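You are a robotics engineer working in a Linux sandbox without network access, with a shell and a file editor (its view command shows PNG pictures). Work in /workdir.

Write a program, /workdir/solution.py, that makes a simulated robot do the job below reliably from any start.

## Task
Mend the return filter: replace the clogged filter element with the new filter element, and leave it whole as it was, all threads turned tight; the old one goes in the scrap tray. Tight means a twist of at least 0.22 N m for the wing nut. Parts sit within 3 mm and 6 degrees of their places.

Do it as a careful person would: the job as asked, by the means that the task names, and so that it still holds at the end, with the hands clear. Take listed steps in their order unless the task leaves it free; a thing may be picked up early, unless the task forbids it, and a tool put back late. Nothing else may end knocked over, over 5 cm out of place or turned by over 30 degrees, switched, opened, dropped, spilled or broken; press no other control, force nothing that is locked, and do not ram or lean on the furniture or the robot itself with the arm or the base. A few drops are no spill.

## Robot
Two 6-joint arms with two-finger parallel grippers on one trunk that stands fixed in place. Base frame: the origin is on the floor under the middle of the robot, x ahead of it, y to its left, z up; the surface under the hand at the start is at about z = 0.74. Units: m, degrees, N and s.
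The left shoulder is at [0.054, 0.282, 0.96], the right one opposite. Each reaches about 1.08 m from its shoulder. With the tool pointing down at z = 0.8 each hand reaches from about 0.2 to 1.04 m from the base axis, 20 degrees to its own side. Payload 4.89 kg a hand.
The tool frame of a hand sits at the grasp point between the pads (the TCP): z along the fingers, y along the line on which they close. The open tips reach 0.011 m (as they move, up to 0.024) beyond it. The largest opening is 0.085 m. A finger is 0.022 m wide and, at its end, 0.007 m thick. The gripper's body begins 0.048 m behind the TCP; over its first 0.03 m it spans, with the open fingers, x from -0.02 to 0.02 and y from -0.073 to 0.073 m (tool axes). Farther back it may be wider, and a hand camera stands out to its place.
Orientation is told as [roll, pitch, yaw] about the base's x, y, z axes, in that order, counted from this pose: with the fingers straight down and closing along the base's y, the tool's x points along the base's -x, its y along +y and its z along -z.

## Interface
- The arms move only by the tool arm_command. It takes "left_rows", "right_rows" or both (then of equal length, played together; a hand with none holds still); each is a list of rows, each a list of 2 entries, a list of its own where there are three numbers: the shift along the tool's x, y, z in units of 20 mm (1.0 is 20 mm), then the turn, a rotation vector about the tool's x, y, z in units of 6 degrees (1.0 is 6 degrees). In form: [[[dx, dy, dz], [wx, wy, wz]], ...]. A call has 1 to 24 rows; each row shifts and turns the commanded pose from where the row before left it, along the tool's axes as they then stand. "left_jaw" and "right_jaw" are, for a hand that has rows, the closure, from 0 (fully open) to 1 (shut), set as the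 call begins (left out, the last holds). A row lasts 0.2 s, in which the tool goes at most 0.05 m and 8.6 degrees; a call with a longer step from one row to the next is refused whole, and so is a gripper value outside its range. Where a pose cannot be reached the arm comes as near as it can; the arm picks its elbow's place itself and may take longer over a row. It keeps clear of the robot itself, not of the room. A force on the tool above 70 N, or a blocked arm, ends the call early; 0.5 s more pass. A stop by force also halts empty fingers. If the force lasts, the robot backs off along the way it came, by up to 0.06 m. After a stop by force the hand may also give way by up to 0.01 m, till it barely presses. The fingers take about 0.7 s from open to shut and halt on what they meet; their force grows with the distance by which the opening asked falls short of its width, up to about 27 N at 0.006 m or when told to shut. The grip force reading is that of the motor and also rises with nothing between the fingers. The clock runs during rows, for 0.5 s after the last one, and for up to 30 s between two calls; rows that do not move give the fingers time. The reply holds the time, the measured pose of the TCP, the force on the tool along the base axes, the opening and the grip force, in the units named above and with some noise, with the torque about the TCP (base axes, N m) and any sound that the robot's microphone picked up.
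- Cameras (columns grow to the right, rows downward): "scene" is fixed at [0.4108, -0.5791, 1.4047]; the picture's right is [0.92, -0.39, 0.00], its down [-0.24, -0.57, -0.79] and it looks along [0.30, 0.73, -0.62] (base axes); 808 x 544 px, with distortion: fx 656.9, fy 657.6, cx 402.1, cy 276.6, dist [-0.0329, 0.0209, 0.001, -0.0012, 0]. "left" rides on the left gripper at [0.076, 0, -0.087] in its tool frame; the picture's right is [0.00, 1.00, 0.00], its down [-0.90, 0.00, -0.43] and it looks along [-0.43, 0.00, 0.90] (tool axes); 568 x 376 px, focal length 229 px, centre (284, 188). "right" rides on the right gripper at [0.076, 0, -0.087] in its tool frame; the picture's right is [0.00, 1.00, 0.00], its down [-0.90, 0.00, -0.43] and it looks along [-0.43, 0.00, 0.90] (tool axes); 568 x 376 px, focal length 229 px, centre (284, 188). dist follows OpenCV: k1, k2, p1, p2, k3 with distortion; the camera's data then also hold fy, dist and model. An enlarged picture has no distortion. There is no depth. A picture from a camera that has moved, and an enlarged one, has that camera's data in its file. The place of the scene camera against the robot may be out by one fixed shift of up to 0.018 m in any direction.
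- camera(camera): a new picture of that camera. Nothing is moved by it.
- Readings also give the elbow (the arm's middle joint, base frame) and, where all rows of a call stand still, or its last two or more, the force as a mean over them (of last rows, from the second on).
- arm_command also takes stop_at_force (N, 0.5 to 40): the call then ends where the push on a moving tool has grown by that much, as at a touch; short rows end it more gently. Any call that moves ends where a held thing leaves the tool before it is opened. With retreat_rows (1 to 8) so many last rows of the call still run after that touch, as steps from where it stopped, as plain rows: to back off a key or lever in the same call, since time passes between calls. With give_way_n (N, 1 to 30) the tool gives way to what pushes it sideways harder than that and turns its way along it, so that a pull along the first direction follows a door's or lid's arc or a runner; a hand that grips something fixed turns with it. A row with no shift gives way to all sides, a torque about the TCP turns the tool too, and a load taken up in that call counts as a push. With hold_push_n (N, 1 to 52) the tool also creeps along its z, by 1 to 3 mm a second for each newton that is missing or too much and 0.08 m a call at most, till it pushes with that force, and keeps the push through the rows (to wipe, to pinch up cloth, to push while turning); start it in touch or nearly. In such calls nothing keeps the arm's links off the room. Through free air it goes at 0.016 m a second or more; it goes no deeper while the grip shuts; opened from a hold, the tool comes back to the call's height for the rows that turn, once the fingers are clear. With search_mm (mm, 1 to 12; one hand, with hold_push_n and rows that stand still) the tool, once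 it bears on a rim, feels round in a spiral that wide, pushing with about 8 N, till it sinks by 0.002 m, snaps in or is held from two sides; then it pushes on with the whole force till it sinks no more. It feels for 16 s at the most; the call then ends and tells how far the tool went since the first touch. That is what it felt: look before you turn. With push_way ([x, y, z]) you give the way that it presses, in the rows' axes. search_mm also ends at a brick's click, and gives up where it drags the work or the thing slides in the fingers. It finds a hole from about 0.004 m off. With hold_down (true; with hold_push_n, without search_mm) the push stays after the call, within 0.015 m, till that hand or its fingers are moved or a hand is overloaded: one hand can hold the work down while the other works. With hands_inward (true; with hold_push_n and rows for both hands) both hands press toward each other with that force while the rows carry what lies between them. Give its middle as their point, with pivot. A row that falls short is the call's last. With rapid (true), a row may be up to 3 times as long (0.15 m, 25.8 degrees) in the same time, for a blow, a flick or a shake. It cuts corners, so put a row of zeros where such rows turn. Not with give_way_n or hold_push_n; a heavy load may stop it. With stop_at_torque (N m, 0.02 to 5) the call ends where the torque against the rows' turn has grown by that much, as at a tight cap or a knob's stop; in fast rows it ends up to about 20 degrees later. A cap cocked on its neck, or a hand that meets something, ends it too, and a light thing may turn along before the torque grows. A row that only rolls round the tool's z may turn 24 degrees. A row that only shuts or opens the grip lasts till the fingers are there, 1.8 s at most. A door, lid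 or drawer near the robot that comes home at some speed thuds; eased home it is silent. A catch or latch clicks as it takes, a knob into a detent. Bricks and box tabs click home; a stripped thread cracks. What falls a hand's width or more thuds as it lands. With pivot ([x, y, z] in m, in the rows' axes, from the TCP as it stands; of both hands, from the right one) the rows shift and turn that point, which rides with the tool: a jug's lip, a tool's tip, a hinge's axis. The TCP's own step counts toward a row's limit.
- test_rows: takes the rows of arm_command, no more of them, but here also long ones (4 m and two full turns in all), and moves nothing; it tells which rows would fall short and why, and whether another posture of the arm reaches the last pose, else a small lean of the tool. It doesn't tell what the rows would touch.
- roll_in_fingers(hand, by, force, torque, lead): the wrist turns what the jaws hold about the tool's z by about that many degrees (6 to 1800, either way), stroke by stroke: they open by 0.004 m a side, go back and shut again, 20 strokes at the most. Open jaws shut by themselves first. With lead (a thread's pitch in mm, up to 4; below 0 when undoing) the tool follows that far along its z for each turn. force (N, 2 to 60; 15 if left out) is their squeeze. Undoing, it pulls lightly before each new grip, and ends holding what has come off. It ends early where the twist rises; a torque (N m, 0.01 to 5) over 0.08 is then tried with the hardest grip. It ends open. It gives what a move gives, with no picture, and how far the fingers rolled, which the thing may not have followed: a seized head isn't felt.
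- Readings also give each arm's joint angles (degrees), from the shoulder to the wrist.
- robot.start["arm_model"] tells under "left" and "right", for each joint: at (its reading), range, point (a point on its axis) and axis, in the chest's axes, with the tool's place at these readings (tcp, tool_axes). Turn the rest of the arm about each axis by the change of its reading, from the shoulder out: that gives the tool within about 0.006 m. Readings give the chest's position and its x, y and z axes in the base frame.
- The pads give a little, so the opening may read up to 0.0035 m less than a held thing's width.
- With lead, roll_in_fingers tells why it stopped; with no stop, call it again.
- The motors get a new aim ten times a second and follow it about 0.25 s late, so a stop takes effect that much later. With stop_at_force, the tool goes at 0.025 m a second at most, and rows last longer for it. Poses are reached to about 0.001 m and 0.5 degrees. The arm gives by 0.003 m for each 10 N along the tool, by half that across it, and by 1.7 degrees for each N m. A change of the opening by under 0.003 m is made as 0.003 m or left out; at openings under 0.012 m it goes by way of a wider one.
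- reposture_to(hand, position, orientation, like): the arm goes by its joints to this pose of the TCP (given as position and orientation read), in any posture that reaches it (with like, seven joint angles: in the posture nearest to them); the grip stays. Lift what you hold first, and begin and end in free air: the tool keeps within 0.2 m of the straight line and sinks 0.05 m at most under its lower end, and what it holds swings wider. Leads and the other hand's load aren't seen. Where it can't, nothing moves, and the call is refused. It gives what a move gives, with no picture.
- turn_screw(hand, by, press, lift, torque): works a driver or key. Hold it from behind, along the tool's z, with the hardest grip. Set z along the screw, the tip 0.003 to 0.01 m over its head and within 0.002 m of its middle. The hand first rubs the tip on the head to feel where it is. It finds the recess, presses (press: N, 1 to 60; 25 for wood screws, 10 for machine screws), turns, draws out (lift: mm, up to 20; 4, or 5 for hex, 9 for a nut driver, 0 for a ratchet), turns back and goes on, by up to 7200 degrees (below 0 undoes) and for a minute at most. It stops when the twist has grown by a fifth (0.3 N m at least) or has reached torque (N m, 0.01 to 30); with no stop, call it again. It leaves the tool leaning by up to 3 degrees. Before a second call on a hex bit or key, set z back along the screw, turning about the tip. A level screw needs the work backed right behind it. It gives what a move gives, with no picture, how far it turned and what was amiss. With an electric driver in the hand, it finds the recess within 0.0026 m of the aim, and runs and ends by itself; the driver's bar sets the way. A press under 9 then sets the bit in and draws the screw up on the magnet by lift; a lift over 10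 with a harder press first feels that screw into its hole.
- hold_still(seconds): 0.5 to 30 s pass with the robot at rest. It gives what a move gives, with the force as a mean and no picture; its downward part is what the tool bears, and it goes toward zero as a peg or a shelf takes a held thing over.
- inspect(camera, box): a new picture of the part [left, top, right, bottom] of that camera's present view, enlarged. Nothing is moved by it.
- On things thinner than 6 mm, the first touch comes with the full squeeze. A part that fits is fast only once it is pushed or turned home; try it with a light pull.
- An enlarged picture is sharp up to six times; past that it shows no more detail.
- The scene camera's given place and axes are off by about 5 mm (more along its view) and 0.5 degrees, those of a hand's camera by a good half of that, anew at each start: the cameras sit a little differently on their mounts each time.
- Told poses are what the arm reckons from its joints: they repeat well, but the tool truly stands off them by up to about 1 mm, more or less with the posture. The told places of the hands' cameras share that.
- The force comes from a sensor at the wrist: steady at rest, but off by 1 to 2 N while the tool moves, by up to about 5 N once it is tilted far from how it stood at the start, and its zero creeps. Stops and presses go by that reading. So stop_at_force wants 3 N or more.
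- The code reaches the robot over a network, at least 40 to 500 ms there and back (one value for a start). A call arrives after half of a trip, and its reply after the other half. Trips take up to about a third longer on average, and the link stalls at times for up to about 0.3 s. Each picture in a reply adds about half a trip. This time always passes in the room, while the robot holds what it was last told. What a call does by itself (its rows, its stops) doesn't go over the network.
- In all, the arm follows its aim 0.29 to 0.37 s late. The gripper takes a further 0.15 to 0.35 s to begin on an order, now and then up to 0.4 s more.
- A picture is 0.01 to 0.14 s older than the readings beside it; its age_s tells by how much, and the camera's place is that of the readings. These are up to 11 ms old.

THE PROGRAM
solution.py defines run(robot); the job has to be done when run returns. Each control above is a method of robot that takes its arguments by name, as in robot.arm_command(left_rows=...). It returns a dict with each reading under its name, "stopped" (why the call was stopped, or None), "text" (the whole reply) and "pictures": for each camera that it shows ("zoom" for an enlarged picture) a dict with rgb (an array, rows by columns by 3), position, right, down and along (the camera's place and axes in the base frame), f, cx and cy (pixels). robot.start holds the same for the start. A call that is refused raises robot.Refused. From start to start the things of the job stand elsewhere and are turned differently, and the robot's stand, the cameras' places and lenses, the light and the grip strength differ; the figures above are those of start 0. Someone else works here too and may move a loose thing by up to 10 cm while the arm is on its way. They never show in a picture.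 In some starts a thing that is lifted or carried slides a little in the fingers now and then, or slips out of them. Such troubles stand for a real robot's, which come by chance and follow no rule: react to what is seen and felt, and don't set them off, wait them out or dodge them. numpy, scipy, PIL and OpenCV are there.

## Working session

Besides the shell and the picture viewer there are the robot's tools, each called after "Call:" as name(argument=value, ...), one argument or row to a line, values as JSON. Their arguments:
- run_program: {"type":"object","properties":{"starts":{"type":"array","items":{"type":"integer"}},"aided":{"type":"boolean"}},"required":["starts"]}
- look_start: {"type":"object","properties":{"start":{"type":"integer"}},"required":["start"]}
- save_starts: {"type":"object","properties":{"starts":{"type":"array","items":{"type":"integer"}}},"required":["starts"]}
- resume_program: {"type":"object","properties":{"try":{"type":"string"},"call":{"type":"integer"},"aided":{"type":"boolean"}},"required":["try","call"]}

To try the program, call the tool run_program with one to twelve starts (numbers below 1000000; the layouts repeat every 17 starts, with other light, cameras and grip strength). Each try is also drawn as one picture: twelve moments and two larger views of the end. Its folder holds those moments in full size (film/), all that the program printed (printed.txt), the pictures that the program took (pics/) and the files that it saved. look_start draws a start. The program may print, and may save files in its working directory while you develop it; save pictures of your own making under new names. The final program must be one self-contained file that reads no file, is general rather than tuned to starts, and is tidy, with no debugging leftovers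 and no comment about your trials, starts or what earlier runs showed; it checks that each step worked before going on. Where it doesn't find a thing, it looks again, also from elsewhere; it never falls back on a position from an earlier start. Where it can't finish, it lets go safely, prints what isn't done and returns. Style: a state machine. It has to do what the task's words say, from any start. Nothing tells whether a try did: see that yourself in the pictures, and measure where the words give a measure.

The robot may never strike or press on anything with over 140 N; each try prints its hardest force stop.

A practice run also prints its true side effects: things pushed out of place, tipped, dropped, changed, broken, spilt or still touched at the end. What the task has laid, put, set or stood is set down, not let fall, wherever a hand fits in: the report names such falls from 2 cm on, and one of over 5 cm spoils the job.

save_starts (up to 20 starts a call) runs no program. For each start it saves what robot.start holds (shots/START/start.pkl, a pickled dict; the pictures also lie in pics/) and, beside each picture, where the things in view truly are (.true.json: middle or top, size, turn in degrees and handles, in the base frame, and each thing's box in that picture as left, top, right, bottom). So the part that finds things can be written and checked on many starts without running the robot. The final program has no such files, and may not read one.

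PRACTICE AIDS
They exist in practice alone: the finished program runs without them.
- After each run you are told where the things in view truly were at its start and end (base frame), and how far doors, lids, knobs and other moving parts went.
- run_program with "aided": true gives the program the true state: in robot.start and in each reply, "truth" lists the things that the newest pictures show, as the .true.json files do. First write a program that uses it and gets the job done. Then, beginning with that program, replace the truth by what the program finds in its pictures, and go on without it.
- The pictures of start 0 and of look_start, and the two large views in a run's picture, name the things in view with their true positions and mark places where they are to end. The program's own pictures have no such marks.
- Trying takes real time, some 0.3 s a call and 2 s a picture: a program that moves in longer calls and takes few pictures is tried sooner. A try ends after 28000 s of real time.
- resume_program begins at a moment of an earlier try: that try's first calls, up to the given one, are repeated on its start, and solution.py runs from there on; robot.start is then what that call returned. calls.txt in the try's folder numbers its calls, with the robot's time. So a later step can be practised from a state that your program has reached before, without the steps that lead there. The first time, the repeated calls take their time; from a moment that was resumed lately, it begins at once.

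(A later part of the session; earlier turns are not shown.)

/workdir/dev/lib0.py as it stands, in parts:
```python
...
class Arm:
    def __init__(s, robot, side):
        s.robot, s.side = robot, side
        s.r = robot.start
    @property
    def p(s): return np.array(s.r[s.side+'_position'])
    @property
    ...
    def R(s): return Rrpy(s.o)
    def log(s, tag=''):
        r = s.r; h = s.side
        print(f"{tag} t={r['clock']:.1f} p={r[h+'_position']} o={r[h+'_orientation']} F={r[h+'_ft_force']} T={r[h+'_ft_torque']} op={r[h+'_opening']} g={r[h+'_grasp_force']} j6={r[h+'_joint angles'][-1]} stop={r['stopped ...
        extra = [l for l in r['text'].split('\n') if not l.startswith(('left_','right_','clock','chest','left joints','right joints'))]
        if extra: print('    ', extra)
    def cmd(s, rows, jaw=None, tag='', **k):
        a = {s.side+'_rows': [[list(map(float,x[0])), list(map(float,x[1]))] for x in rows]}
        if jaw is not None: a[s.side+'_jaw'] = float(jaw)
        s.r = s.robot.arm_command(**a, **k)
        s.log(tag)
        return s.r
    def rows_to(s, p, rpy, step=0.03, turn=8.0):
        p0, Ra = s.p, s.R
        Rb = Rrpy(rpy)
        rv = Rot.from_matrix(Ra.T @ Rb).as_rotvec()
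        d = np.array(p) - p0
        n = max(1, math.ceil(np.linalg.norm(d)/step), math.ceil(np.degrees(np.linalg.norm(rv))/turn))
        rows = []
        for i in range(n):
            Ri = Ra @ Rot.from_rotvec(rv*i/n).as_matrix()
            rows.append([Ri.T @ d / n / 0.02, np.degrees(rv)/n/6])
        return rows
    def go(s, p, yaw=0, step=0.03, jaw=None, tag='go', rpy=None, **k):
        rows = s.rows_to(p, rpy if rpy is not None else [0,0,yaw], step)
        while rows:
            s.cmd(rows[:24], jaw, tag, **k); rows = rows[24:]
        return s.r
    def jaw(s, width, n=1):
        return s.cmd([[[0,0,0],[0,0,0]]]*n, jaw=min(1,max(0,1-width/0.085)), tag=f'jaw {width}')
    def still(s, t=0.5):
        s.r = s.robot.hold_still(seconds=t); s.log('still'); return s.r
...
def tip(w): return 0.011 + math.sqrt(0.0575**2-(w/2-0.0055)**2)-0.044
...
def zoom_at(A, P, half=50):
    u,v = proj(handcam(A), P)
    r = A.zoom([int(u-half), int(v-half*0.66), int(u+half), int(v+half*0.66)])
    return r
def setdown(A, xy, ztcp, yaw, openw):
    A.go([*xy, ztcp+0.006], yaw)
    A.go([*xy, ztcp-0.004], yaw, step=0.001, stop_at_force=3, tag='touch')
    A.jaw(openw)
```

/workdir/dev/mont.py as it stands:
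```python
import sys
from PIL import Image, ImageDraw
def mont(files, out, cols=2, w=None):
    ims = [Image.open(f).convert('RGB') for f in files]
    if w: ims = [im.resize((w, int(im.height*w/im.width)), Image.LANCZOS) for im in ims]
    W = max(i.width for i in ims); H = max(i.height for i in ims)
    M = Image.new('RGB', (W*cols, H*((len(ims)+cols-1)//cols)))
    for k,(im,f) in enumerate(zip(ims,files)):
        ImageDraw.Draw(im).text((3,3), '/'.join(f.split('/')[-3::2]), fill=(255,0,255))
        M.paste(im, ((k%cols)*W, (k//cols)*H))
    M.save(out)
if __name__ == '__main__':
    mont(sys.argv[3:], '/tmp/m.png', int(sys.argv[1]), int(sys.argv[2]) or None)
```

View /tmp/m.png

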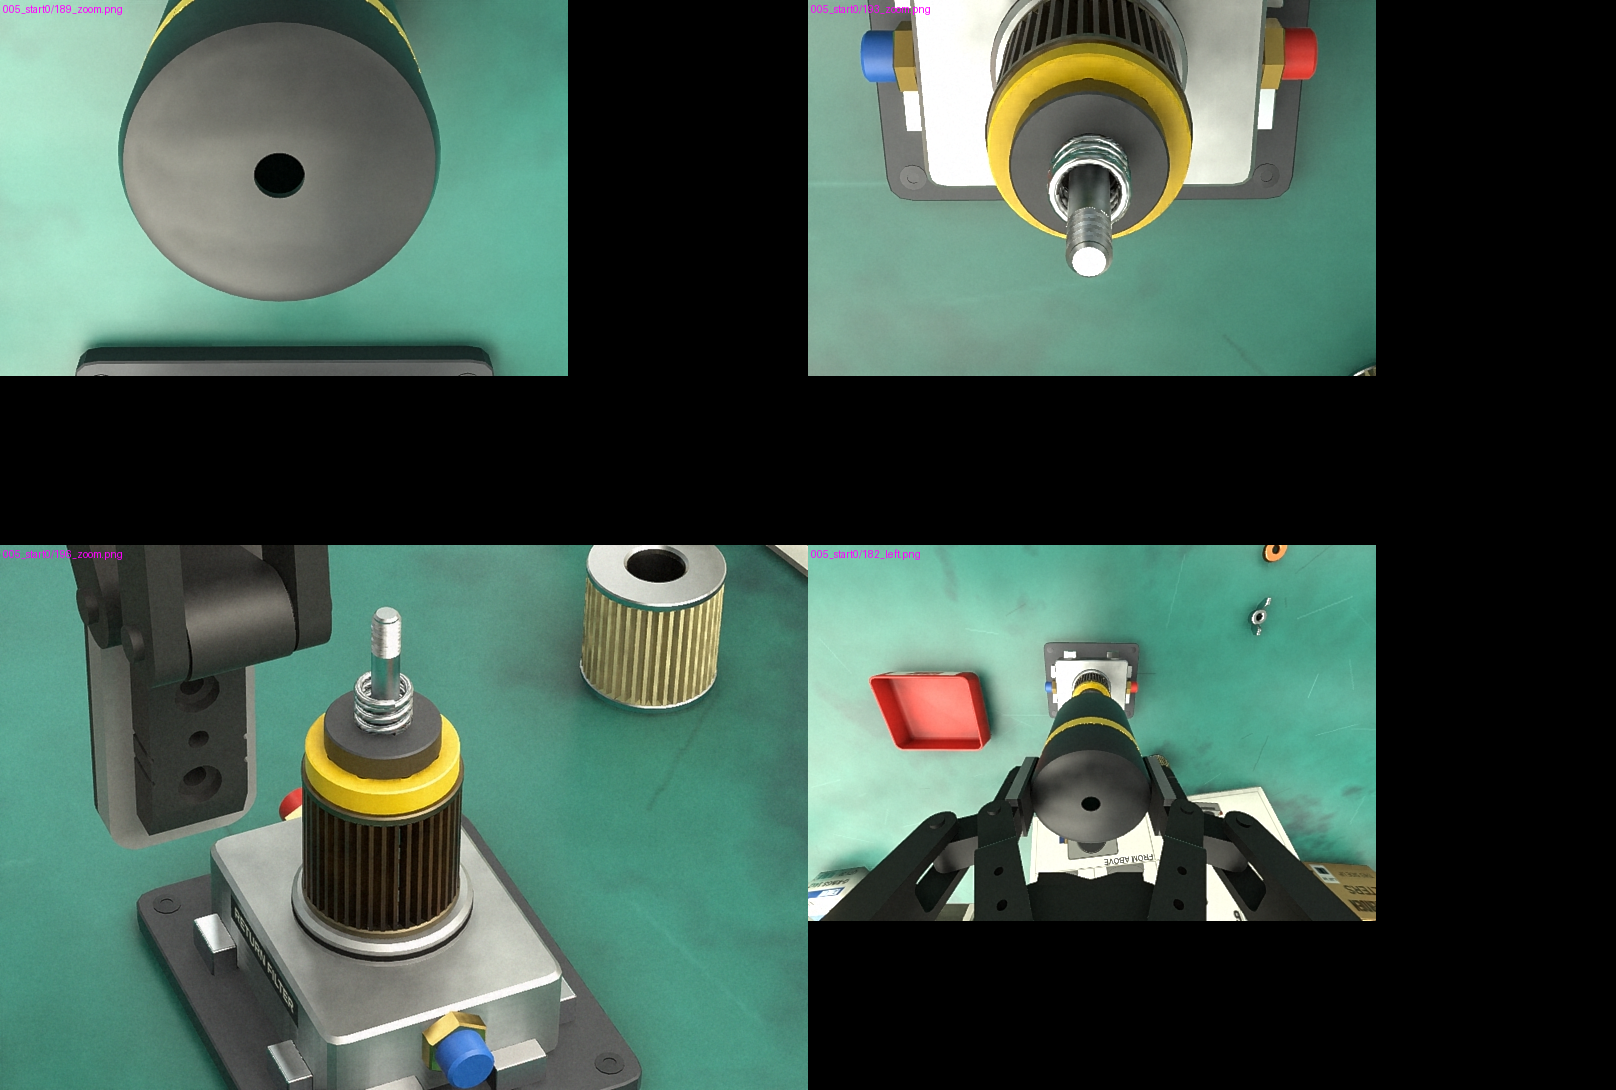

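```bash
cd /workdir/dev && python3 - <<'EOF'
s = open('lib0.py').read()
s = s.replace("""        s.r = robot.start
""", """        s.r = robot.start
        s.cp = s.p.copy(); s.cR = s.R.copy()
""")
s = s.replace("""        s.r = s.robot.arm_command(**a, **k)
        s.log(tag)
""", """        s.r = s.robot.arm_command(**a, **k)
        p0 = s.cp.copy()
        for d, w in rows:
            s.cp = s.cp + s.cR @ np.array(d)*0.02
            s.cR = s.cR @ Rot.from_rotvec(np.radians(np.array(w)*6.)).as_matrix()
        if s.r['stopped'] or 'hold_push_n' in k:
            u = s.cp - p0
            if np.linalg.norm(u) > 1e-4 and 'hold_push_n' not in k:
                u /= np.linalg.norm(u); s.cp = p0 + u*((s.p-p0)@u)
            else:
                s.cp = s.p.copy()
            if any(np.any(np.array(w)!=0) for d,w in rows) and np.degrees(np.linalg.norm(Rot.from_matrix(s.cR.T@s.R).as_rotvec()))>1: s.cR = s.R.copy()
        s.log(tag)
""")
s = s.replace("p0, Ra = s.p, s.R", "p0, Ra = s.cp, s.cR")
s = s.replace("""p={r[h+'_position']} o=""", """p={r[h+'_position']} e={np.round((s.p-s.cp)*1000,1)} o=""")
s = s.replace("""stop={r['stopped']}")""", """stop={str(r['stopped'])[:18]}")""")
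s = s.replace("if extra: print('    ', extra)", "extra = [e for e in extra if 'changed by as much' not in e]\n        if extra: print('    ', extra)")
s = s.replace("            s.cmd(rows[:24], jaw, tag, **k); rows = rows[24:]", "            s.cmd(rows[:24], jaw, tag, **k); rows = rows[24:]\n            if s.r['stopped']: break")
open('lib0.py','w').write(s)
EOF
cat > e4.py <<'EOF'
def T(r, *names):
    for t in r.get('truth', []):
        if any(n in t['name'] for n in names): print('      T', t['name'], t.get('centre'), 'yaw', t['yaw'], 'tilt', t.get('tilt'), t.get('foot_top_z'))
def run(robot):
    L = Arm(robot, 'left')
    c = np.array([0.685, 0.04])
    parts = [('spring', 0.845, 0.012, 0.018, (0.60,0.33)), ('magnet', 0.837, 0.008, 0.032, (0.53,0.33)), ('bypass', 0.829,0.008,0.042,(0.68,0.29)), ('clogged', 0.785,0.044,0.045,(0.72,-0.17))]
    for n, z0, h, w, xy in parts:
        L.go([*c, 0.92], 0, jaw=1-(w+0.02)/0.085)
        T(zoom_at(L, [*c, z0+h+0.01], 60), n)
        g = 0.0015 if h < 0.02 else 0.029
        L.go([*c, z0+g+tip(w)], 0, step=0.01)
        L.jaw(0.0)
        L.go([*c, 0.895+g+tip(w)], 0, step=0.005)
        T(zoom_at(L, [*c, 0.89+h], 60), n)
        L.go([*xy, 0.93], 0)
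        setdown(L, xy, 0.74+g+tip(w)+(0.004 if n=='clogged' else 0), 0, w+0.02)
        L.go([*xy, 0.80+h], 0)
        T(zoom_at(L, [*xy,0.74+h], 50), n)
        L.go([*xy, 0.93], 0)
    L.go([*c, 0.92], 0)
    T(zoom_at(L, [*c, 0.83], 70), 'head')
    xy = (0.828, 0.149); w=0.045; g=0.029
    L.go([*xy, 0.92], 0, jaw=0)
    L.go([*xy, 0.85], 0)
    T(zoom_at(L, [*xy,0.775], 60), 'new')
    L.go([*xy, 0.74+g+tip(w)], 0, step=0.01)
    L.jaw(0)
    L.go([*xy, 0.95], 0)
    L.go([*c, 0.95], 0)
    T(zoom_at(L, [*c, 0.93], 70), 'new')
    L.go([*c, 0.785+g+tip(w)-0.004], 0, step=0.004, stop_at_force=4)
    L.jaw(0.065)
    L.go([*c, 0.92], 0)
    T(zoom_at(L, [*c, 0.85], 60), 'new', 'head')
EOF
cat lib0.py e4.py > ../solution.py
```

```text
(no output)
```

Call:
resume_program(
  try="005_start0",
  call=165,
  aided=true,
)

```text
start 0: the program ran to its end; ended at 351 s after 67 calls; force stops 0; side effects: none; picture: runs/006_start0/film.png
truly, at the start (base frame, m): new filter element middle [0.828, 0.149, 0.762], turned 99.0 degrees; filter housing middle [0.685, 0.04, 0.82], turned -90.0 degrees; sealing collar middle [0.685, 0.04, 0.866], turned -90.0 degrees; wing nut middle [0.685, 0.04, 0.879], turned -90.0 degrees; filter scrap top [0.725, -0.185, 0.744], turned -90.0 degrees; scrap tray middle [0.725, -0.185, 0.757], turned -90.0 degrees; filter head middle [0.685, 0.04, 0.814], turned -90.0 degrees
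truly, at the end (base frame, m): new filter element middle [0.685, 0.04, 0.807], turned 99.0 degrees; bypass disc middle [0.68, 0.29, 0.744], turned -90.0 degrees; magnet ring middle [0.529, 0.33, 0.744], turned -90.0 degrees; element spring middle [0.6, 0.33, 0.746], turned -90.0 degrees; filter housing middle [0.529, 0.04, 0.783], turned -90.0 degrees; sealing collar middle [0.53, 0.25, 0.743], turned -90.0 degrees; wing nut middle [0.6, 0.25, 0.749], turned -2.0 degrees; clogged filter element middle [0.719, -0.171, 0.766], turned -90.0 degrees; filter scrap top [0.725, -0.185, 0.744], turned -90.0 degrees; filter head middle [0.685, 0.04, 0.814], turned -90.0 degrees; scrap tray middle [0.725, -0.185, 0.757], turned -90.0 degrees; leaflet middle [1.002, 0.153, 0.873], turned -80.0 degrees
, 0.0] op=0.0653 g=0.1 j6=33.0 stop=None
go t=324.3 p=[0.719, -0.1705, 0.8443] e=[-1.  -0.5  0.3] o=[-0.1, 0.1, -0.1] F=[-0.1, -0.4, -1.0] T=[0.05, 0.0, -0.03] op=0.0653 g=0.1 j6=33.0 stop=None
      T clogged filter element [0.719, -0.171, 0.766] yaw -90.0 tilt 0 [0.744, 0.788]
go t=325.9 p=[0.7189, -0.1709, 0.9299] e=[-1.1 -0.9 -0.1] o=[-0.1, 0.1, -0.1] F=[0.1, -0.4, -0.5] T=[0.06, 0.03, -0.03] op=0.0653 g=0.1 j6=33.0 stop=None
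go t=328.2 p=[0.6842, 0.0401, 0.9198] e=[-0.8  0.1 -0.2] o=[-0.2, 0.1, -0.1] F=[0.0, -0.5, -0.3] T=[0.06, 0.01, -0.01] op=0.0653 g=0.1 j6=20.5 stop=None
      T filter head [0.685, 0.04, 0.814] yaw -90.0 tilt 0 [0.748, 0.881]
go t=330.4 p=[0.8274, 0.1486, 0.9197] e=[-0.6 -0.4 -0.3] o=[-0.2, 0.2, -0.1] F=[-0.5, -0.5, 0.3] T=[0.06, -0.06, -0.02] op=0.0853 g=0.0 j6=9.8 stop=None
go t=331.8 p=[0.8273, 0.1488, 0.85] e=[-0.7 -0.2  0. ] o=[-0.1, 0.1, -0.1] F=[0.0, -0.2, 0.5] T=[0.01, 0.02, 0.0] op=0.0853 g=0.1 j6=9.8 stop=None
      T new filter element [0.828, 0.149, 0.762] yaw 99.0 tilt 0 [0.74, 0.784]
go t=334.0 p=[0.8272, 0.149, 0.79] e=[-0.8  0.  -0.9] o=[-0.1, 0.2, -0.1] F=[0.5, -0.4, 0.3] T=[0.07, 0.07, -0.01] op=0.0853 g=0.0 j6=9.8 stop=None
jaw 0 t=336.1 p=[0.8272, 0.149, 0.7902] e=[-0.8  0.  -0.7] o=[-0.1, 0.1, -0.1] F=[0.7, -0.3, 0.5] T=[0.03, 0.1, -0.01] op=0.0445 g=26.6 j6=9.8 stop=None
go t=338.1 p=[0.8272, 0.1488, 0.9492] e=[-0.8 -0.2 -0.8] o=[-0.1, 0.2, -0.1] F=[0.0, -0.9, -0.5] T=[0.12, 0.01, -0.02] op=0.0445 g=26.5 j6=9.8 stop=None
go t=340.1 p=[0.6846, 0.0399, 0.9499] e=[-0.4 -0.1 -0.1] o=[-0.1, 0.1, -0.1] F=[0.1, -0.6, -0.7] T=[0.08, 0.02, -0.01] op=0.0445 g=27.1 j6=20.7 stop=None
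      T new filter element [0.685, 0.039, 0.922] yaw 99.0 tilt 0 [0.9, 0.944]
go t=345.9 p=[0.6846, 0.0397, 0.856] e=[-0.4 -0.3  0.5] o=[-0.1, 0.1, -0.1] F=[0.1, -0.2, 0.4] T=[0.03, 0.03, 0.0] op=0.0445 g=26.7 j6=20.6 stop=None
go t=348.1 p=[0.6841, 0.0399, 0.8352] e=[-0.9 -0.1  0. ] o=[-0.1, 0.1, -0.1] F=[0.0, -0.2, 1.1] T=[0.04, 0.02, 0.0] op=0.0445 g=26.5 j6=20.6 stop=stopped in row 6 (
jaw 0.065 t=349.5 p=[0.6841, 0.0399, 0.8352] e=[-0.9 -0.1  0. ] o=[-0.1, 0.1, -0.1] F=[0.0, -0.7, 0.3] T=[0.08, 0.02, 0.0] op=0.0656 g=0.0 j6=20.6 stop=None
go t=350.8 p=[0.6844, 0.04, 0.9201] e=[-0.6  0.   0.1] o=[-0.1, 0.1, -0.1] F=[0.2, -0.6, -1.1] T=[0.08, 0.04, -0.01] op=0.0656 g=0.0 j6=20.6 stop=None
      T new filter element [0.685, 0.04, 0.807] yaw 99.0 tilt 0 [0.785, 0.829]
      T filter head [0.685, 0.04, 0.814] yaw -90.0 tilt 0 [0.748, 0.881]
```

```bash
cd /workdir; cat runs/006_start0/printed.txt | head -60 | sed -e 's/ T=\[[^]]*\]//' -e 's/ j6=[^ ]*//' -e 's/stop=None//'| cut -c1-130;  python3 dev/mont.py 4 450 $(ls runs/006_start0/pics/*.png | grep -v 000_ | grep -v scene)
```

```text
go t=237.5 p=[0.6844, 0.0399, 0.9204] e=[-0.6 -0.1  0.4] o=[0.1, -0.1, -0.1] F=[0.3, 0.1, -0.4] op=0.0384 g=0.1 
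      T element spring [0.684, 0.04, 0.851] yaw -90.0 tilt 0 [0.845, 0.857]
go t=240.4 p=[0.6843, 0.0398, 0.8716] e=[-0.7 -0.2  0.7] o=[0.1, -0.1, -0.1] F=[-0.5, -0.1, 0.2] op=0.0384 g=0.0 
jaw 0.0 t=241.9 p=[0.6843, 0.0398, 0.8716] e=[-0.7 -0.2  0.7] o=[0.1, -0.1, -0.1] F=[-0.4, -0.1, 0.1] op=0.018 g=26.5 
go t=244.9 p=[0.6844, 0.0397, 0.9215] e=[-0.6 -0.3  0.6] o=[0.1, -0.1, -0.1] F=[0.2, 0.2, -0.5] op=0.018 g=26.8 
      T element spring [0.684, 0.04, 0.901] yaw -90.0 tilt 0 [0.895, 0.907]
go t=248.1 p=[0.5998, 0.3299, 0.9291] e=[-0.2 -0.1 -0.9] o=[0.1, -0.1, -0.1] F=[0.0, -0.2, -0.3] op=0.018 g=27.0 
go t=250.1 p=[0.6003, 0.3301, 0.7712] e=[ 0.3  0.1 -0.7] o=[0.1, -0.1, -0.1] F=[0.2, 0.0, -0.1] op=0.018 g=26.6 
touch t=252.1 p=[0.6004, 0.3303, 0.7666] e=[0.4 0.3 0. ] o=[0.1, -0.1, -0.1] F=[0.1, 0.0, 0.8] op=0.018 g=26.3 stop=stopped in row
jaw 0.038 t=253.5 p=[0.6004, 0.3302, 0.7666] e=[0.4 0.2 0. ] o=[0.1, -0.1, -0.1] F=[0.1, -0.3, 0.4] op=0.0377 g=0.1 
go t=254.7 p=[0.6, 0.33, 0.8114] e=[ 0.   0.  -0.6] o=[0.1, -0.1, -0.1] F=[-0.4, -0.2, -0.8] op=0.0377 g=0.1 
      T element spring [0.6, 0.33, 0.746] yaw -90.0 tilt 0 [0.74, 0.752]
go t=256.4 p=[0.5996, 0.3298, 0.93] e=[-0.4 -0.2 -0. ] o=[0.1, -0.1, -0.1] F=[0.0, 0.1, -0.4] op=0.0377 g=0.0 
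go t=259.4 p=[0.6843, 0.0395, 0.9206] e=[-0.7 -0.5  0.6] o=[0.2, 0.0, -0.1] F=[-0.2, 0.2, 0.1] op=0.0527 g=0.1 
      T magnet ring [0.684, 0.04, 0.841] yaw -90.0 tilt 0 [0.837, 0.845]
go t=261.6 p=[0.6842, 0.0398, 0.8626] e=[-0.8 -0.2  0.6] o=[0.1, -0.1, -0.1] F=[0.1, 0.1, 0.4] op=0.0527 g=0.0 
jaw 0.0 t=263.8 p=[0.6844, 0.0397, 0.8624] e=[-0.6 -0.3  0.4] o=[0.1, -0.1, -0.1] F=[0.2, -0.1, 0.6] op=0.032 g=26.6 
go t=266.9 p=[0.684, 0.0396, 0.9201] e=[-1.  -0.4  0.1] o=[0.1, -0.1, -0.1] F=[-0.1, -0.2, -0.8] op=0.032 g=26.8 
      T magnet ring [0.684, 0.04, 0.899] yaw -90.0 tilt 0 [0.895, 0.903]
go t=270.1 p=[0.53, 0.3305, 0.9296] e=[ 0.   0.5 -0.4] o=[-0.1, 0.1, -0.1] F=[0.2, -0.4, -1.1] op=0.032 g=26.5 
go t=272.1 p=[0.5291, 0.3298, 0.7705] e=[-0.9 -0.2 -0.5] o=[0.0, 0.1, -0.1] F=[0.0, -0.3, -0.6] op=0.032 g=26.9 
touch t=274.3 p=[0.5292, 0.33, 0.7654] e=[-0.8 -0.   0. ] o=[0.0, 0.1, -0.1] F=[0.3, -0.5, 0.2] op=0.032 g=26.9 stop=stopped in ro
jaw 0.052000000000000005 t=275.7 p=[0.5292, 0.3301, 0.7654] e=[-0.8  0.1  0. ] o=[-0.1, 0.1, -0.1] F=[0.3, -0.5, -0.2] op=0.0524 g
go t=276.9 p=[0.5293, 0.3302, 0.8083] e=[-0.7  0.2  0.3] o=[0.0, 0.0, -0.1] F=[0.3, 0.1, -0.7] op=0.0524 g=0.0 
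      T magnet ring [0.529, 0.33, 0.744] yaw -90.0 tilt 0 [0.74, 0.748]
go t=278.9 p=[0.5293, 0.3303, 0.9299] e=[-0.7  0.3 -0.1] o=[-0.1, 0.1, -0.1] F=[0.1, -0.1, -0.4] op=0.0524 g=0.1 
go t=281.8 p=[0.6844, 0.0395, 0.9208] e=[-0.6 -0.5  0.8] o=[0.1, 0.2, -0.1] F=[-0.1, 0.2, -0.1] op=0.0626 g=0.0 
      T bypass disc [0.684, 0.04, 0.833] yaw -90.0 tilt 0 [0.829, 0.837]
go t=284.2 p=[0.6842, 0.0397, 0.8536] e=[-0.8 -0.3  0.7] o=[0.0, 0.1, -0.1] F=[0.0, -0.1, 0.6] op=0.0626 g=0.0 
jaw 0.0 t=286.4 p=[0.6842, 0.0397, 0.8536] e=[-0.8 -0.3  0.7] o=[-0.1, 0.1, -0.1] F=[0.2, -0.1, 0.7] op=0.0422 g=27.0 
go t=289.9 p=[0.6841, 0.0398, 0.9189] e=[-0.9 -0.2  0. ] o=[-0.1, 0.1, -0.1] F=[0.2, 0.0, -0.7] op=0.0422 g=26.6 
      T bypass disc [0.684, 0.04, 0.898] yaw -90.0 tilt 0 [0.894, 0.903]
go t=292.9 p=[0.6793, 0.2904, 0.9296] e=[-0.7  0.4 -0.4] o=[-0.1, 0.1, -0.1] F=[0.5, -0.2, -0.6] op=0.0422 g=26.8 
go t=294.9 p=[0.6798, 0.2898, 0.769] e=[-0.2 -0.2 -0.9] o=[-0.1, 0.1, -0.1] F=[0.3, -0.3, 0.6] op=0.0422 g=26.8 
touch t=297.2 p=[0.6797, 0.2897, 0.7647] e=[-0.3 -0.3  0. ] o=[-0.1, 0.1, -0.1] F=[0.1, 0.0, 0.4] op=0.0422 g=26.5 stop=stopped in
jaw 0.062 t=298.7 p=[0.6798, 0.2897, 0.7647] e=[-0.2 -0.3  0. ] o=[-0.1, 0.1, -0.1] F=[0.2, 0.0, 0.1] op=0.0626 g=0.0 
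go t=299.9 p=[0.6792, 0.29, 0.8076] e=[-0.8  0.  -0.4] o=[-0.1, 0.1, -0.1] F=[0.5, 0.1, -1.1] op=0.0626 g=0.0 
      T bypass disc [0.68, 0.29, 0.744] yaw -90.0 tilt 0 [0.74, 0.748]
go t=301.9 p=[0.6792, 0.2897, 0.9296] e=[-0.8 -0.3 -0.4] o=[-0.1, 0.1, -0.1] F=[-0.4, 0.1, -0.5] op=0.0626 g=0.1 
go t=304.4 p=[0.6839, 0.0398, 0.9208] e=[-1.1 -0.2  0.8] o=[0.1, 0.1, -0.1] F=[-0.1, 0.4, -0.5] op=0.0656 g=0.1 
      T clogged filter element [0.684, 0.04, 0.807] yaw -90.0 tilt 0 [0.785, 0.829]
go t=307.2 p=[0.6844, 0.0396, 0.8366] e=[-0.6 -0.4  0.7] o=[0.0, 0.2, -0.1] F=[0.2, -0.1, -0.1] op=0.0656 g=0.0 
jaw 0.0 t=309.2 p=[0.6845, 0.0397, 0.8369] e=[-0.5 -0.3  1. ] o=[-0.1, 0.1, -0.1] F=[0.2, 0.0, -0.1] op=0.0445 g=26.5 
go t=314.5 p=[0.6841, 0.0396, 0.947] e=[-0.9 -0.4  1.1] o=[-0.1, 0.1, -0.1] F=[0.2, 0.3, -1.1] op=0.0445 g=26.9 
      T clogged filter element [0.684, 0.039, 0.917] yaw -90.0 tilt 0 [0.895, 0.939]
go t=317.1 p=[0.7196, -0.1707, 0.9312] e=[-0.4 -0.7  1.2] o=[0.0, 0.2, -0.1] F=[-0.1, 0.2, -0.9] op=0.0445 g=26.5 
go t=318.9 p=[0.7194, -0.1706, 0.803] e=[-0.6 -0.6  2.1] o=[-0.1, 0.1, -0.1] F=[-0.1, -0.4, -0.2] op=0.0445 g=26.3 
touch t=321.6 p=[0.7194, -0.1707, 0.7957] e=[-0.6 -0.7  0. ] o=[-0.1, 0.1, -0.1] F=[-0.2, 0.0, 0.6] op=0.0445 g=26.8 stop=stopped 
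jaw 0.065 t=323.1 p=[0.7194, -0.1707, 0.7956] e=[-0.6 -0.7 -0.1] o=[-0.1, 0.1, -0.1] F=[0.0, -0.1, 0.4] op=0.0653 g=0.1 
go t=324.3 p=[0.719, -0.1705, 0.8443] e=[-1.  -0.5  0.3] o=[-0.1, 0.1, -0.1] F=[-0.1, -0.4, -1.0] op=0.0653 g=0.1 
      T clogged filter element [0.719, -0.171, 0.766] yaw -90.0 tilt 0 [0.744, 0.788]
go t=325.9 p=[0.7189, -0.1709, 0.9299] e=[-1.1 -0.9 -0.1] o=[-0.1, 0.1, -0.1] F=[0.1, -0.4, -0.5] op=0.0653 g=0.1 
go t=328.2 p=[0.6842, 0.0401, 0.9198] e=[-0.8  0.1 -0.2] o=[-0.2, 0.1, -0.1] F=[0.0, -0.5, -0.3] op=0.0653 g=0.1 
      T filter head [0.685, 0.04, 0.814] yaw -90.0 tilt 0 [0.748, 0.881]
go t=330.4 p=[0.8274, 0.1486, 0.9197] e=[-0.6 -0.4 -0.3] o=[-0.2, 0.2, -0.1] F=[-0.5, -0.5, 0.3] op=0.0853 g=0.0 
go t=331.8 p=[0.8273, 0.1488, 0.85] e=[-0.7 -0.2  0. ] o=[-0.1, 0.1, -0.1] F=[0.0, -0.2, 0.5] op=0.0853 g=0.1 
      T new filter element [0.828, 0.149, 0.762] yaw 99.0 tilt 0 [0.74, 0.784]
go t=334.0 p=[0.8272, 0.149, 0.79] e=[-0.8  0.  -0.9] o=[-0.1, 0.2, -0.1] F=[0.5, -0.4, 0.3] op=0.0853 g=0.0 
jaw 0 t=336.1 p=[0.8272, 0.149, 0.7902] e=[-0.8  0.  -0.7] o=[-0.1, 0.1, -0.1] F=[0.7, -0.3, 0.5] op=0.0445 g=26.6 
go t=338.1 p=[0.8272, 0.1488, 0.9492] e=[-0.8 -0.2 -0.8] o=[-0.1, 0.2, -0.1] F=[0.0, -0.9, -0.5] op=0.0445 g=26.5 
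```

View /tmp/m.png

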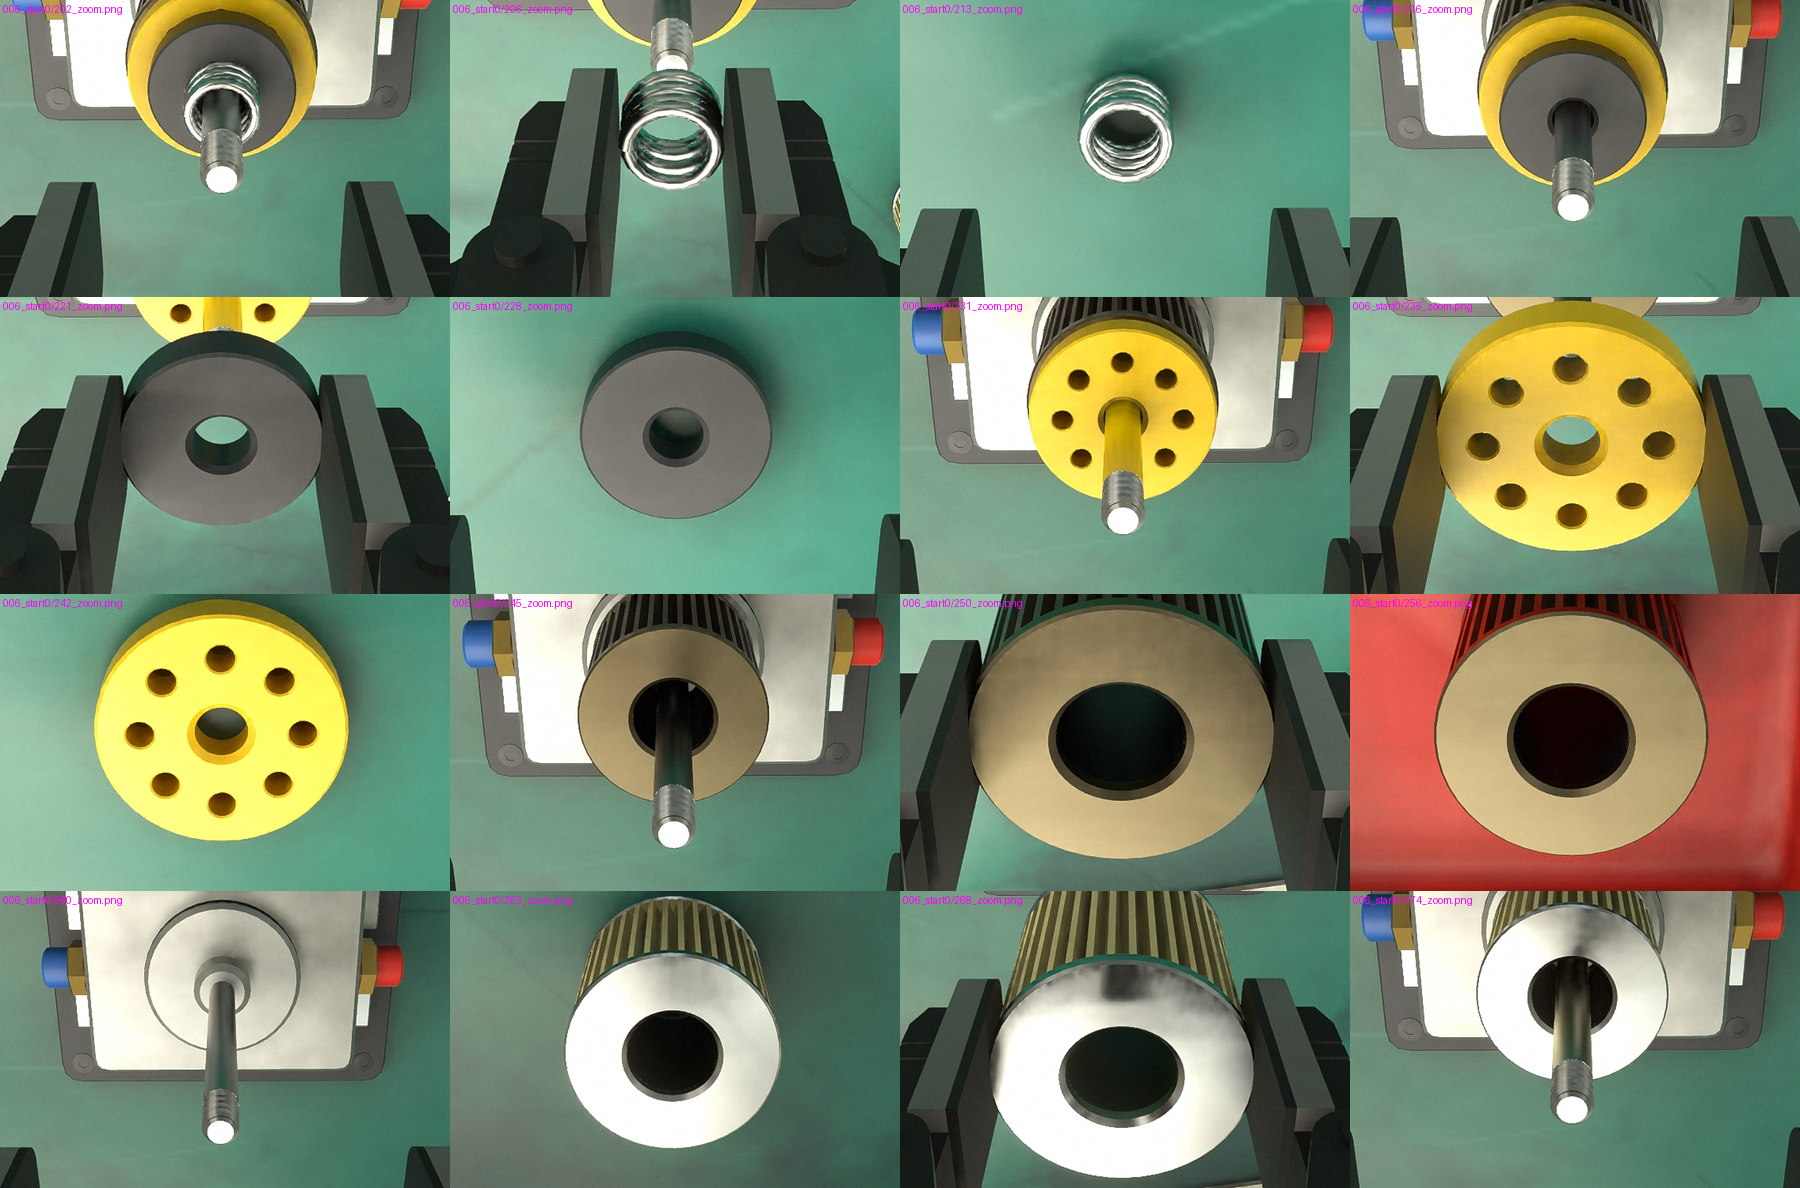

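```bash
cd /workdir/dev && cat > e5.py <<'EOF'
def T(r, *names):
    for t in r.get('truth', []):
        if any(n in t['name'] for n in names): print('      T', t['name'], t.get('centre'), 'yaw', t['yaw'], 'tilt', t.get('tilt'), t.get('foot_top_z'))
def run(robot):
    L = Arm(robot, 'left')
    c = np.array([0.685, 0.04])
    parts = [('bypass', 0.829,0.008,0.042,(0.68,0.29), [(1.5,0),(2.5,0),(0,2.5)]), ('magnet', 0.837, 0.008, 0.032, (0.5293,0.33), []), ('spring', 0.845, 0.012, 0.018, (0.60,0.33), []),
      ('housing', 0.778, 0.085, 0.059, (0.5293,0.04), [(1.5,0),(2.5,0)]), ('collar',0.863,0.007,0.023,(0.53,0.25), [(1.5,0),(-2.5,0)])]
    for n, z0, h, w, xy, offs in parts:
        g = 0.0015 if h < 0.02 else 0.056
        L.go([*xy, 0.93], 0, jaw=max(0,1-(w+0.02)/0.085))
        L.go([*xy, 0.74+g+tip(w)], 0, step=0.02)
        L.jaw(0.0)
        L.go([*xy, 0.895+g+tip(w)], 0)
        L.go([*c, 0.895+g+tip(w)], 0)
        zh = 0.881+g+tip(w) - (0.081 if n=='housing' else 0)
        if n=='housing':
            L.go([*c, zh+0.01], 0, step=0.005, stop_at_force=5)
        for o in offs:
            cc = c+np.array(o)/1000
            L.go([*cc, zh+0.004], 0)
            L.go([*cc, zh-0.008], 0, step=0.001, stop_at_force=6, tag=f'OFF {n} {o} zh={zh:.4f}')
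            L.still()
            T(zoom_at(L, [*c, 0.885], 70), n, 'head')
            L.go([*cc, zh+0.004], 0)
        L.go([*c, zh+0.004], 0)
        L.go([*c, z0+g+tip(w)-0.003], 0, step=0.003, stop_at_force=4, tag=f'seat {n} {z0+g+tip(w):.4f}')
        L.jaw(min(0.085,w+0.02))
        L.go([*c, 0.93], 0)
        T(zoom_at(L, [*c, z0+h], 60), n, 'head')
    xy=(0.6,0.25); g=0.0015; w=0.017
    L.go([*xy, 0.93], 0, jaw=0.5)
    L.go([*xy, 0.74+g+tip(w)], 0, step=0.02)
    L.jaw(0.0)
    L.go([*xy, 0.92], 0)
    L.go([*c, 0.92], 90)
    T(zoom_at(L, [*c, 0.9], 60), 'nut', 'head')
EOF
cat lib0.py e5.py > ../solution.py; tail -1 ../runs/006_start0/calls.txt
```

```text
232 351.0 s inspect
```

Call:
resume_program(
  try="006_start0",
  call=232,
  aided=true,
)

```text
start 0: the program ran to its end; ended at 506 s after 92 calls; force stops 0; side effects: filter nut is still touched; picture: runs/007_start0/film.png
truly, at the start (base frame, m): new filter element middle [0.828, 0.149, 0.762], turned 99.0 degrees; filter housing middle [0.685, 0.04, 0.82], turned -90.0 degrees; sealing collar middle [0.685, 0.04, 0.866], turned -90.0 degrees; wing nut middle [0.685, 0.04, 0.879], turned -90.0 degrees; filter scrap top [0.725, -0.185, 0.744], turned -90.0 degrees; scrap tray middle [0.725, -0.185, 0.757], turned -90.0 degrees; filter head middle [0.685, 0.04, 0.814], turned -90.0 degrees
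truly, at the end (base frame, m): new filter element middle [0.686, 0.04, 0.807], turned 99.0 degrees; bypass disc middle [0.685, 0.039, 0.833], turned -90.0 degrees; magnet ring middle [0.686, 0.039, 0.841], turned -90.0 degrees; element spring middle [0.644, 0.276, 0.746], turned -93.0 degrees; filter housing middle [0.685, 0.04, 0.82], turned -90.0 degrees; sealing collar middle [0.685, 0.04, 0.866], turned -90.0 degrees; wing nut middle [0.686, 0.038, 0.904], turned 88.0 degrees; clogged filter element middle [0.719, -0.171, 0.766], turned -90.0 degrees; filter scrap top [0.725, -0.185, 0.744], turned -90.0 degrees; filter head middle [0.685, 0.04, 0.814], turned -90.0 degrees; scrap tray middle [0.725, -0.185, 0.757], turned -90.0 degrees; leaflet middle [1.002, 0.153, 0.873], turned -80.0 degrees
2.1 p=[0.6833, 0.0397, 0.9105] e=[ 0.8 -0.3 -0.2] o=[0.0, -0.1, -0.1] F=[0.2, -0.1, 0.0] T=[0.02, 0.05, -0.02] op=0.0228 g=26.5 j6=20.8 stop=None
OFF collar (-2.5, 0) zh=0.9067 t=485.0 p=[0.6848, 0.0395, 0.9047] e=[ 2.3 -0.5  0. ] o=[0.0, -0.1, -0.1] F=[0.9, -0.3, 1.6] T=[0.02, 0.0, -0.02] op=0.0228 g=27.0 j6=20.7 stop=stopped in row 11 
still t=486.2 p=[0.6844, 0.0399, 0.9053] e=[ 1.9 -0.1  0.6] o=[0.0, -0.2, -0.1] F=[2.0, -0.4, 1.9] T=[-0.02, -0.01, -0.01] op=0.0228 g=26.7 j6=20.7 stop=None
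      T sealing collar [0.683, 0.04, 0.884] yaw -90.0 tilt 0 [0.88, 0.887]
      T filter head [0.685, 0.04, 0.814] yaw -90.0 tilt 0 [0.748, 0.881]
go t=487.4 p=[0.6839, 0.0401, 0.9102] e=[ 1.4  0.1 -0.5] o=[0.0, 0.0, -0.1] F=[-0.3, -0.7, -0.8] T=[0.08, -0.02, -0.02] op=0.0228 g=26.7 j6=20.7 stop=None
go t=488.3 p=[0.6859, 0.0393, 0.9102] e=[ 0.9 -0.7 -0.5] o=[0.0, -0.1, -0.1] F=[-0.2, -0.3, -0.4] T=[0.02, -0.01, -0.03] op=0.0228 g=26.6 j6=20.7 stop=None
seat collar 0.8887 t=491.1 p=[0.6865, 0.0397, 0.8878] e=[ 1.5 -0.3  0. ] o=[0.0, -0.1, -0.1] F=[0.6, -0.8, 0.3] T=[0.08, 0.08, 0.0] op=0.0228 g=26.3 j6=20.7 stop=stopped in row 9 (
jaw 0.043 t=492.6 p=[0.6865, 0.0397, 0.8878] e=[ 1.5 -0.3  0. ] o=[0.0, -0.1, -0.1] F=[0.2, -0.6, 0.5] T=[0.07, 0.03, 0.0] op=0.0435 g=0.1 j6=20.7 stop=None
go t=493.8 p=[0.6862, 0.0397, 0.9297] e=[ 1.2 -0.3 -0.3] o=[0.0, -0.1, -0.1] F=[-0.1, 0.1, -0.6] T=[-0.04, 0.0, -0.01] op=0.0435 g=0.1 j6=20.7 stop=None
      T sealing collar [0.685, 0.04, 0.866] yaw -90.0 tilt 0 [0.863, 0.87]
      T filter head [0.685, 0.04, 0.814] yaw -90.0 tilt 0 [0.748, 0.881]
go t=496.4 p=[0.6009, 0.2491, 0.9304] e=[ 0.9 -0.9  0.4] o=[-0.1, -0.2, -0.1] F=[0.3, -1.0, -0.2] T=[0.12, 0.04, -0.02] op=0.0435 g=0.2 j6=3.7 stop=None
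go t=498.9 p=[0.6008, 0.2495, 0.766] e=[ 0.8 -0.5  0.1] o=[0.0, 0.0, -0.1] F=[0.0, -0.3, 0.5] T=[0.03, 0.0, 0.0] op=0.0435 g=0.0 j6=3.8 stop=None
jaw 0.0 t=500.5 p=[0.6011, 0.2494, 0.7661] e=[ 1.1 -0.6  0.2] o=[0.0, -0.1, -0.1] F=[0.2, -0.5, -0.1] T=[0.06, 0.06, 0.0] op=0.0167 g=26.9 j6=3.8 stop=None
go t=502.4 p=[0.6008, 0.2492, 0.92] e=[ 0.8 -0.8 -0. ] o=[0.0, 0.0, -0.1] F=[-0.1, -0.2, -0.5] T=[-0.01, -0.01, -0.02] op=0.0167 g=26.9 j6=3.8 stop=None
go t=505.6 p=[0.6865, 0.039, 0.9202] e=[ 1.5 -1.   0.2] o=[0.0, 0.1, 89.9] F=[-0.2, -0.3, -0.4] T=[0.02, -0.02, 0.0] op=0.0167 g=26.3 j6=110.6 stop=None
      T wing nut [0.686, 0.038, 0.904] yaw 88.0 tilt 0 [0.894, 0.913]
      T filter head [0.685, 0.04, 0.814] yaw -90.0 tilt 0 [0.748, 0.881]
```

```bash
cd /workdir; cat runs/007_start0/printed.txt | sed -e 's/ T=\[[^]]*\]//' -e 's/ j6=[^ ]*//' -e 's/stop=None//' -e 's/ o=\[[^]]*\]//' | grep -E "OFF|still|seat|jaw 0.0 | T |\[\"|\['" | cut -c1-140; cat runs/007_start0/printed.txt | sed -e 's/ T=\[[^]]*\]//' -e 's/ j6=[^ ]*//' -e 's/stop=None//' -e 's/ o=\[[^]]*\]//' | grep -A6 "T magnet" | cut -c1-140;
```

```text
jaw 0.0 t=358.6 p=[0.6809, 0.2902, 0.7635] e=[ 0.9  0.2 -0.4] F=[0.0, -0.5, 0.5] op=0.0422 g=26.9 
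OFF bypass (1.5, 0) zh=0.9049 t=367.0 p=[0.6864, 0.0396, 0.9019] e=[-0.1 -0.4  0. ] F=[0.2, -0.2, -0.3] op=0.0422 g=26.4 stop=stopped in row
still t=368.2 p=[0.6869, 0.0394, 0.9022] e=[ 0.4 -0.6  0.3] F=[-2.1, 0.8, 0.7] op=0.0422 g=27.0 
      T bypass disc [0.686, 0.039, 0.883] yaw -90.0 tilt 0 [0.879, 0.887]
      T filter head [0.685, 0.04, 0.815] yaw -90.0 tilt 0 [0.748, 0.881]
OFF bypass (2.5, 0) zh=0.9049 t=373.2 p=[0.6876, 0.0395, 0.9032] e=[ 0.1 -0.5  0. ] F=[-0.5, -0.3, 0.1] op=0.0422 g=27.3 stop=stopped in row
still t=374.3 p=[0.6877, 0.0395, 0.9033] e=[ 0.2 -0.5  0.1] F=[-0.4, 0.2, 0.3] op=0.0422 g=27.2 
      T bypass disc [0.687, 0.04, 0.884] yaw -90.0 tilt 0 [0.88, 0.888]
      T filter head [0.685, 0.04, 0.814] yaw -90.0 tilt 0 [0.748, 0.881]
OFF bypass (0, 2.5) zh=0.9049 t=379.5 p=[0.6859, 0.041, 0.9027] e=[ 0.9 -1.5  0. ] F=[0.7, -1.4, 0.7] op=0.0422 g=26.8 stop=stopped in row 1
still t=380.6 p=[0.6861, 0.0415, 0.903] e=[ 1.1 -1.   0.3] F=[-0.5, -2.9, 0.9] op=0.0422 g=26.9 
      T bypass disc [0.685, 0.041, 0.884] yaw -90.0 tilt 0 [0.879, 0.888]
      T filter head [0.685, 0.04, 0.814] yaw -90.0 tilt 0 [0.748, 0.881]
seat bypass 0.8529 t=387.7 p=[0.6856, 0.0394, 0.8525] e=[ 0.6 -0.6  0. ] F=[0.2, 0.3, 1.0] op=0.0422 g=26.9 stop=stopped in row 20 
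      T bypass disc [0.685, 0.039, 0.833] yaw -90.0 tilt 0 [0.829, 0.837]
      T filter head [0.685, 0.04, 0.814] yaw -90.0 tilt 0 [0.748, 0.881]
jaw 0.0 t=398.7 p=[0.5293, 0.3303, 0.7648] e=[-0.   0.3 -0.2] F=[-0.4, -0.1, 0.1] op=0.032 g=26.8 
seat magnet 0.8620 t=409.1 p=[0.6858, 0.0394, 0.8618] e=[ 0.8 -0.6  0. ] F=[-0.4, 0.0, 1.0] op=0.032 g=27.0 stop=stopped in row 18 
      T magnet ring [0.685, 0.04, 0.841] yaw -90.0 tilt 0 [0.837, 0.845]
      T filter head [0.685, 0.04, 0.814] yaw -90.0 tilt 0 [0.748, 0.881]
jaw 0.0 t=419.1 p=[0.6008, 0.3301, 0.7659] e=[0.8 0.1 0. ] F=[0.5, -0.1, 0.2] op=0.0 g=21.8 
seat spring 0.8709 t=426.6 p=[0.6858, 0.0399, 0.9045] e=[ 0.8 -0.1  0. ] F=[0.2, -0.2, 1.2] op=0.0 g=19.0 stop=stopped in row 5 (
      T element spring [0.644, 0.276, 0.746] yaw -93.0 tilt 0 [0.74, 0.752]
      T filter head [0.685, 0.04, 0.814] yaw -90.0 tilt 0 [0.748, 0.881]
jaw 0.0 t=435.4 p=[0.5303, 0.0394, 0.8156] e=[ 1.  -0.6  0.3] F=[0.2, -0.8, 0.4] op=0.0588 g=26.8 
OFF housing (1.5, 0) zh=0.8753 t=447.7 p=[0.6869, 0.0395, 0.8715] e=[ 0.4 -0.5  0. ] F=[-0.8, -0.1, -0.9] op=0.0588 g=26.6 stop=stopped in r
still t=448.9 p=[0.6873, 0.0395, 0.8722] e=[ 0.8 -0.5  0.7] F=[-1.7, 0.4, -2.1] op=0.0588 g=26.7 
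      T filter housing [0.686, 0.039, 0.839] yaw -90.0 tilt 0 [0.797, 0.882]
      T filter head [0.685, 0.04, 0.814] yaw -90.0 tilt 0 [0.748, 0.881]
OFF housing (2.5, 0) zh=0.8753 t=454.0 p=[0.6881, 0.0396, 0.873] e=[ 0.6 -0.4  0. ] F=[-1.4, -0.3, 0.4] op=0.0588 g=26.9 stop=stopped in row
still t=455.1 p=[0.6882, 0.0396, 0.873] e=[ 0.7 -0.4  0. ] F=[-1.0, -0.1, -0.4] op=0.0588 g=26.5 
      T filter housing [0.687, 0.04, 0.84] yaw -90.0 tilt 0 [0.798, 0.883]
      T filter head [0.685, 0.04, 0.814] yaw -90.0 tilt 0 [0.748, 0.881]
seat housing 0.8533 t=460.2 p=[0.6859, 0.0399, 0.8535] e=[ 0.9 -0.1  0. ] F=[0.6, -0.1, 0.5] op=0.0588 g=26.7 stop=stopped in row 10 
      T filter housing [0.685, 0.04, 0.82] yaw -90.0 tilt 0 [0.778, 0.863]
      T filter head [0.685, 0.04, 0.814] yaw -90.0 tilt 0 [0.748, 0.881]
jaw 0.0 t=470.4 p=[0.5317, 0.2496, 0.7649] e=[ 1.7 -0.4 -0.8] F=[-0.2, -0.2, 1.0] op=0.0228 g=27.2 
OFF collar (1.5, 0) zh=0.9067 t=478.8 p=[0.6869, 0.0397, 0.9037] e=[ 0.4 -0.3  0. ] F=[0.0, -0.3, 0.1] op=0.0228 g=26.5 stop=stopped in row 
still t=479.9 p=[0.6872, 0.0396, 0.9039] e=[ 0.7 -0.4  0.2] F=[-2.3, 0.7, 1.1] op=0.0228 g=26.9 
      T sealing collar [0.686, 0.039, 0.882] yaw -90.0 tilt 0 [0.879, 0.886]
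      T filter head [0.685, 0.04, 0.815] yaw -90.0 tilt 0 [0.748, 0.881]
OFF collar (-2.5, 0) zh=0.9067 t=485.0 p=[0.6848, 0.0395, 0.9047] e=[ 2.3 -0.5  0. ] F=[0.9, -0.3, 1.6] op=0.0228 g=27.0 stop=stopped in row
still t=486.2 p=[0.6844, 0.0399, 0.9053] e=[ 1.9 -0.1  0.6] F=[2.0, -0.4, 1.9] op=0.0228 g=26.7 
      T sealing collar [0.683, 0.04, 0.884] yaw -90.0 tilt 0 [0.88, 0.887]
      T filter head [0.685, 0.04, 0.814] yaw -90.0 tilt 0 [0.748, 0.881]
seat collar 0.8887 t=491.1 p=[0.6865, 0.0397, 0.8878] e=[ 1.5 -0.3  0. ] F=[0.6, -0.8, 0.3] op=0.0228 g=26.3 stop=stopped in row 9 (
      T sealing collar [0.685, 0.04, 0.866] yaw -90.0 tilt 0 [0.863, 0.87]
      T filter head [0.685, 0.04, 0.814] yaw -90.0 tilt 0 [0.748, 0.881]
jaw 0.0 t=500.5 p=[0.6011, 0.2494, 0.7661] e=[ 1.1 -0.6  0.2] F=[0.2, -0.5, -0.1] op=0.0167 g=26.9 
      T wing nut [0.686, 0.038, 0.904] yaw 88.0 tilt 0 [0.894, 0.913]
      T filter head [0.685, 0.04, 0.814] yaw -90.0 tilt 0 [0.748, 0.881]
      T magnet ring [0.685, 0.04, 0.841] yaw -90.0 tilt 0 [0.837, 0.845]
      T filter head [0.685, 0.04, 0.814] yaw -90.0 tilt 0 [0.748, 0.881]
go t=415.0 p=[0.6005, 0.3302, 0.9298] e=[ 0.5  0.2 -0.2] F=[0.2, -0.1, 0.3] op=0.0384 g=0.1 
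go t=417.5 p=[0.6007, 0.33, 0.7661] e=[0.7 0.  0.2] F=[0.1, -0.5, 0.3] op=0.0384 g=0.0 
jaw 0.0 t=419.1 p=[0.6008, 0.3301, 0.7659] e=[0.8 0.1 0. ] F=[0.5, -0.1, 0.2] op=0.0 g=21.8 
go t=421.1 p=[0.6003, 0.3297, 0.9207] e=[ 0.3 -0.3 -0.2] F=[0.1, -0.2, 0.0] op=0.0 g=22.0 
go t=424.0 p=[0.6858, 0.0397, 0.9212] e=[ 0.8 -0.3  0.3] F=[0.0, 0.5, 0.2] op=0.0 g=21.9 
```

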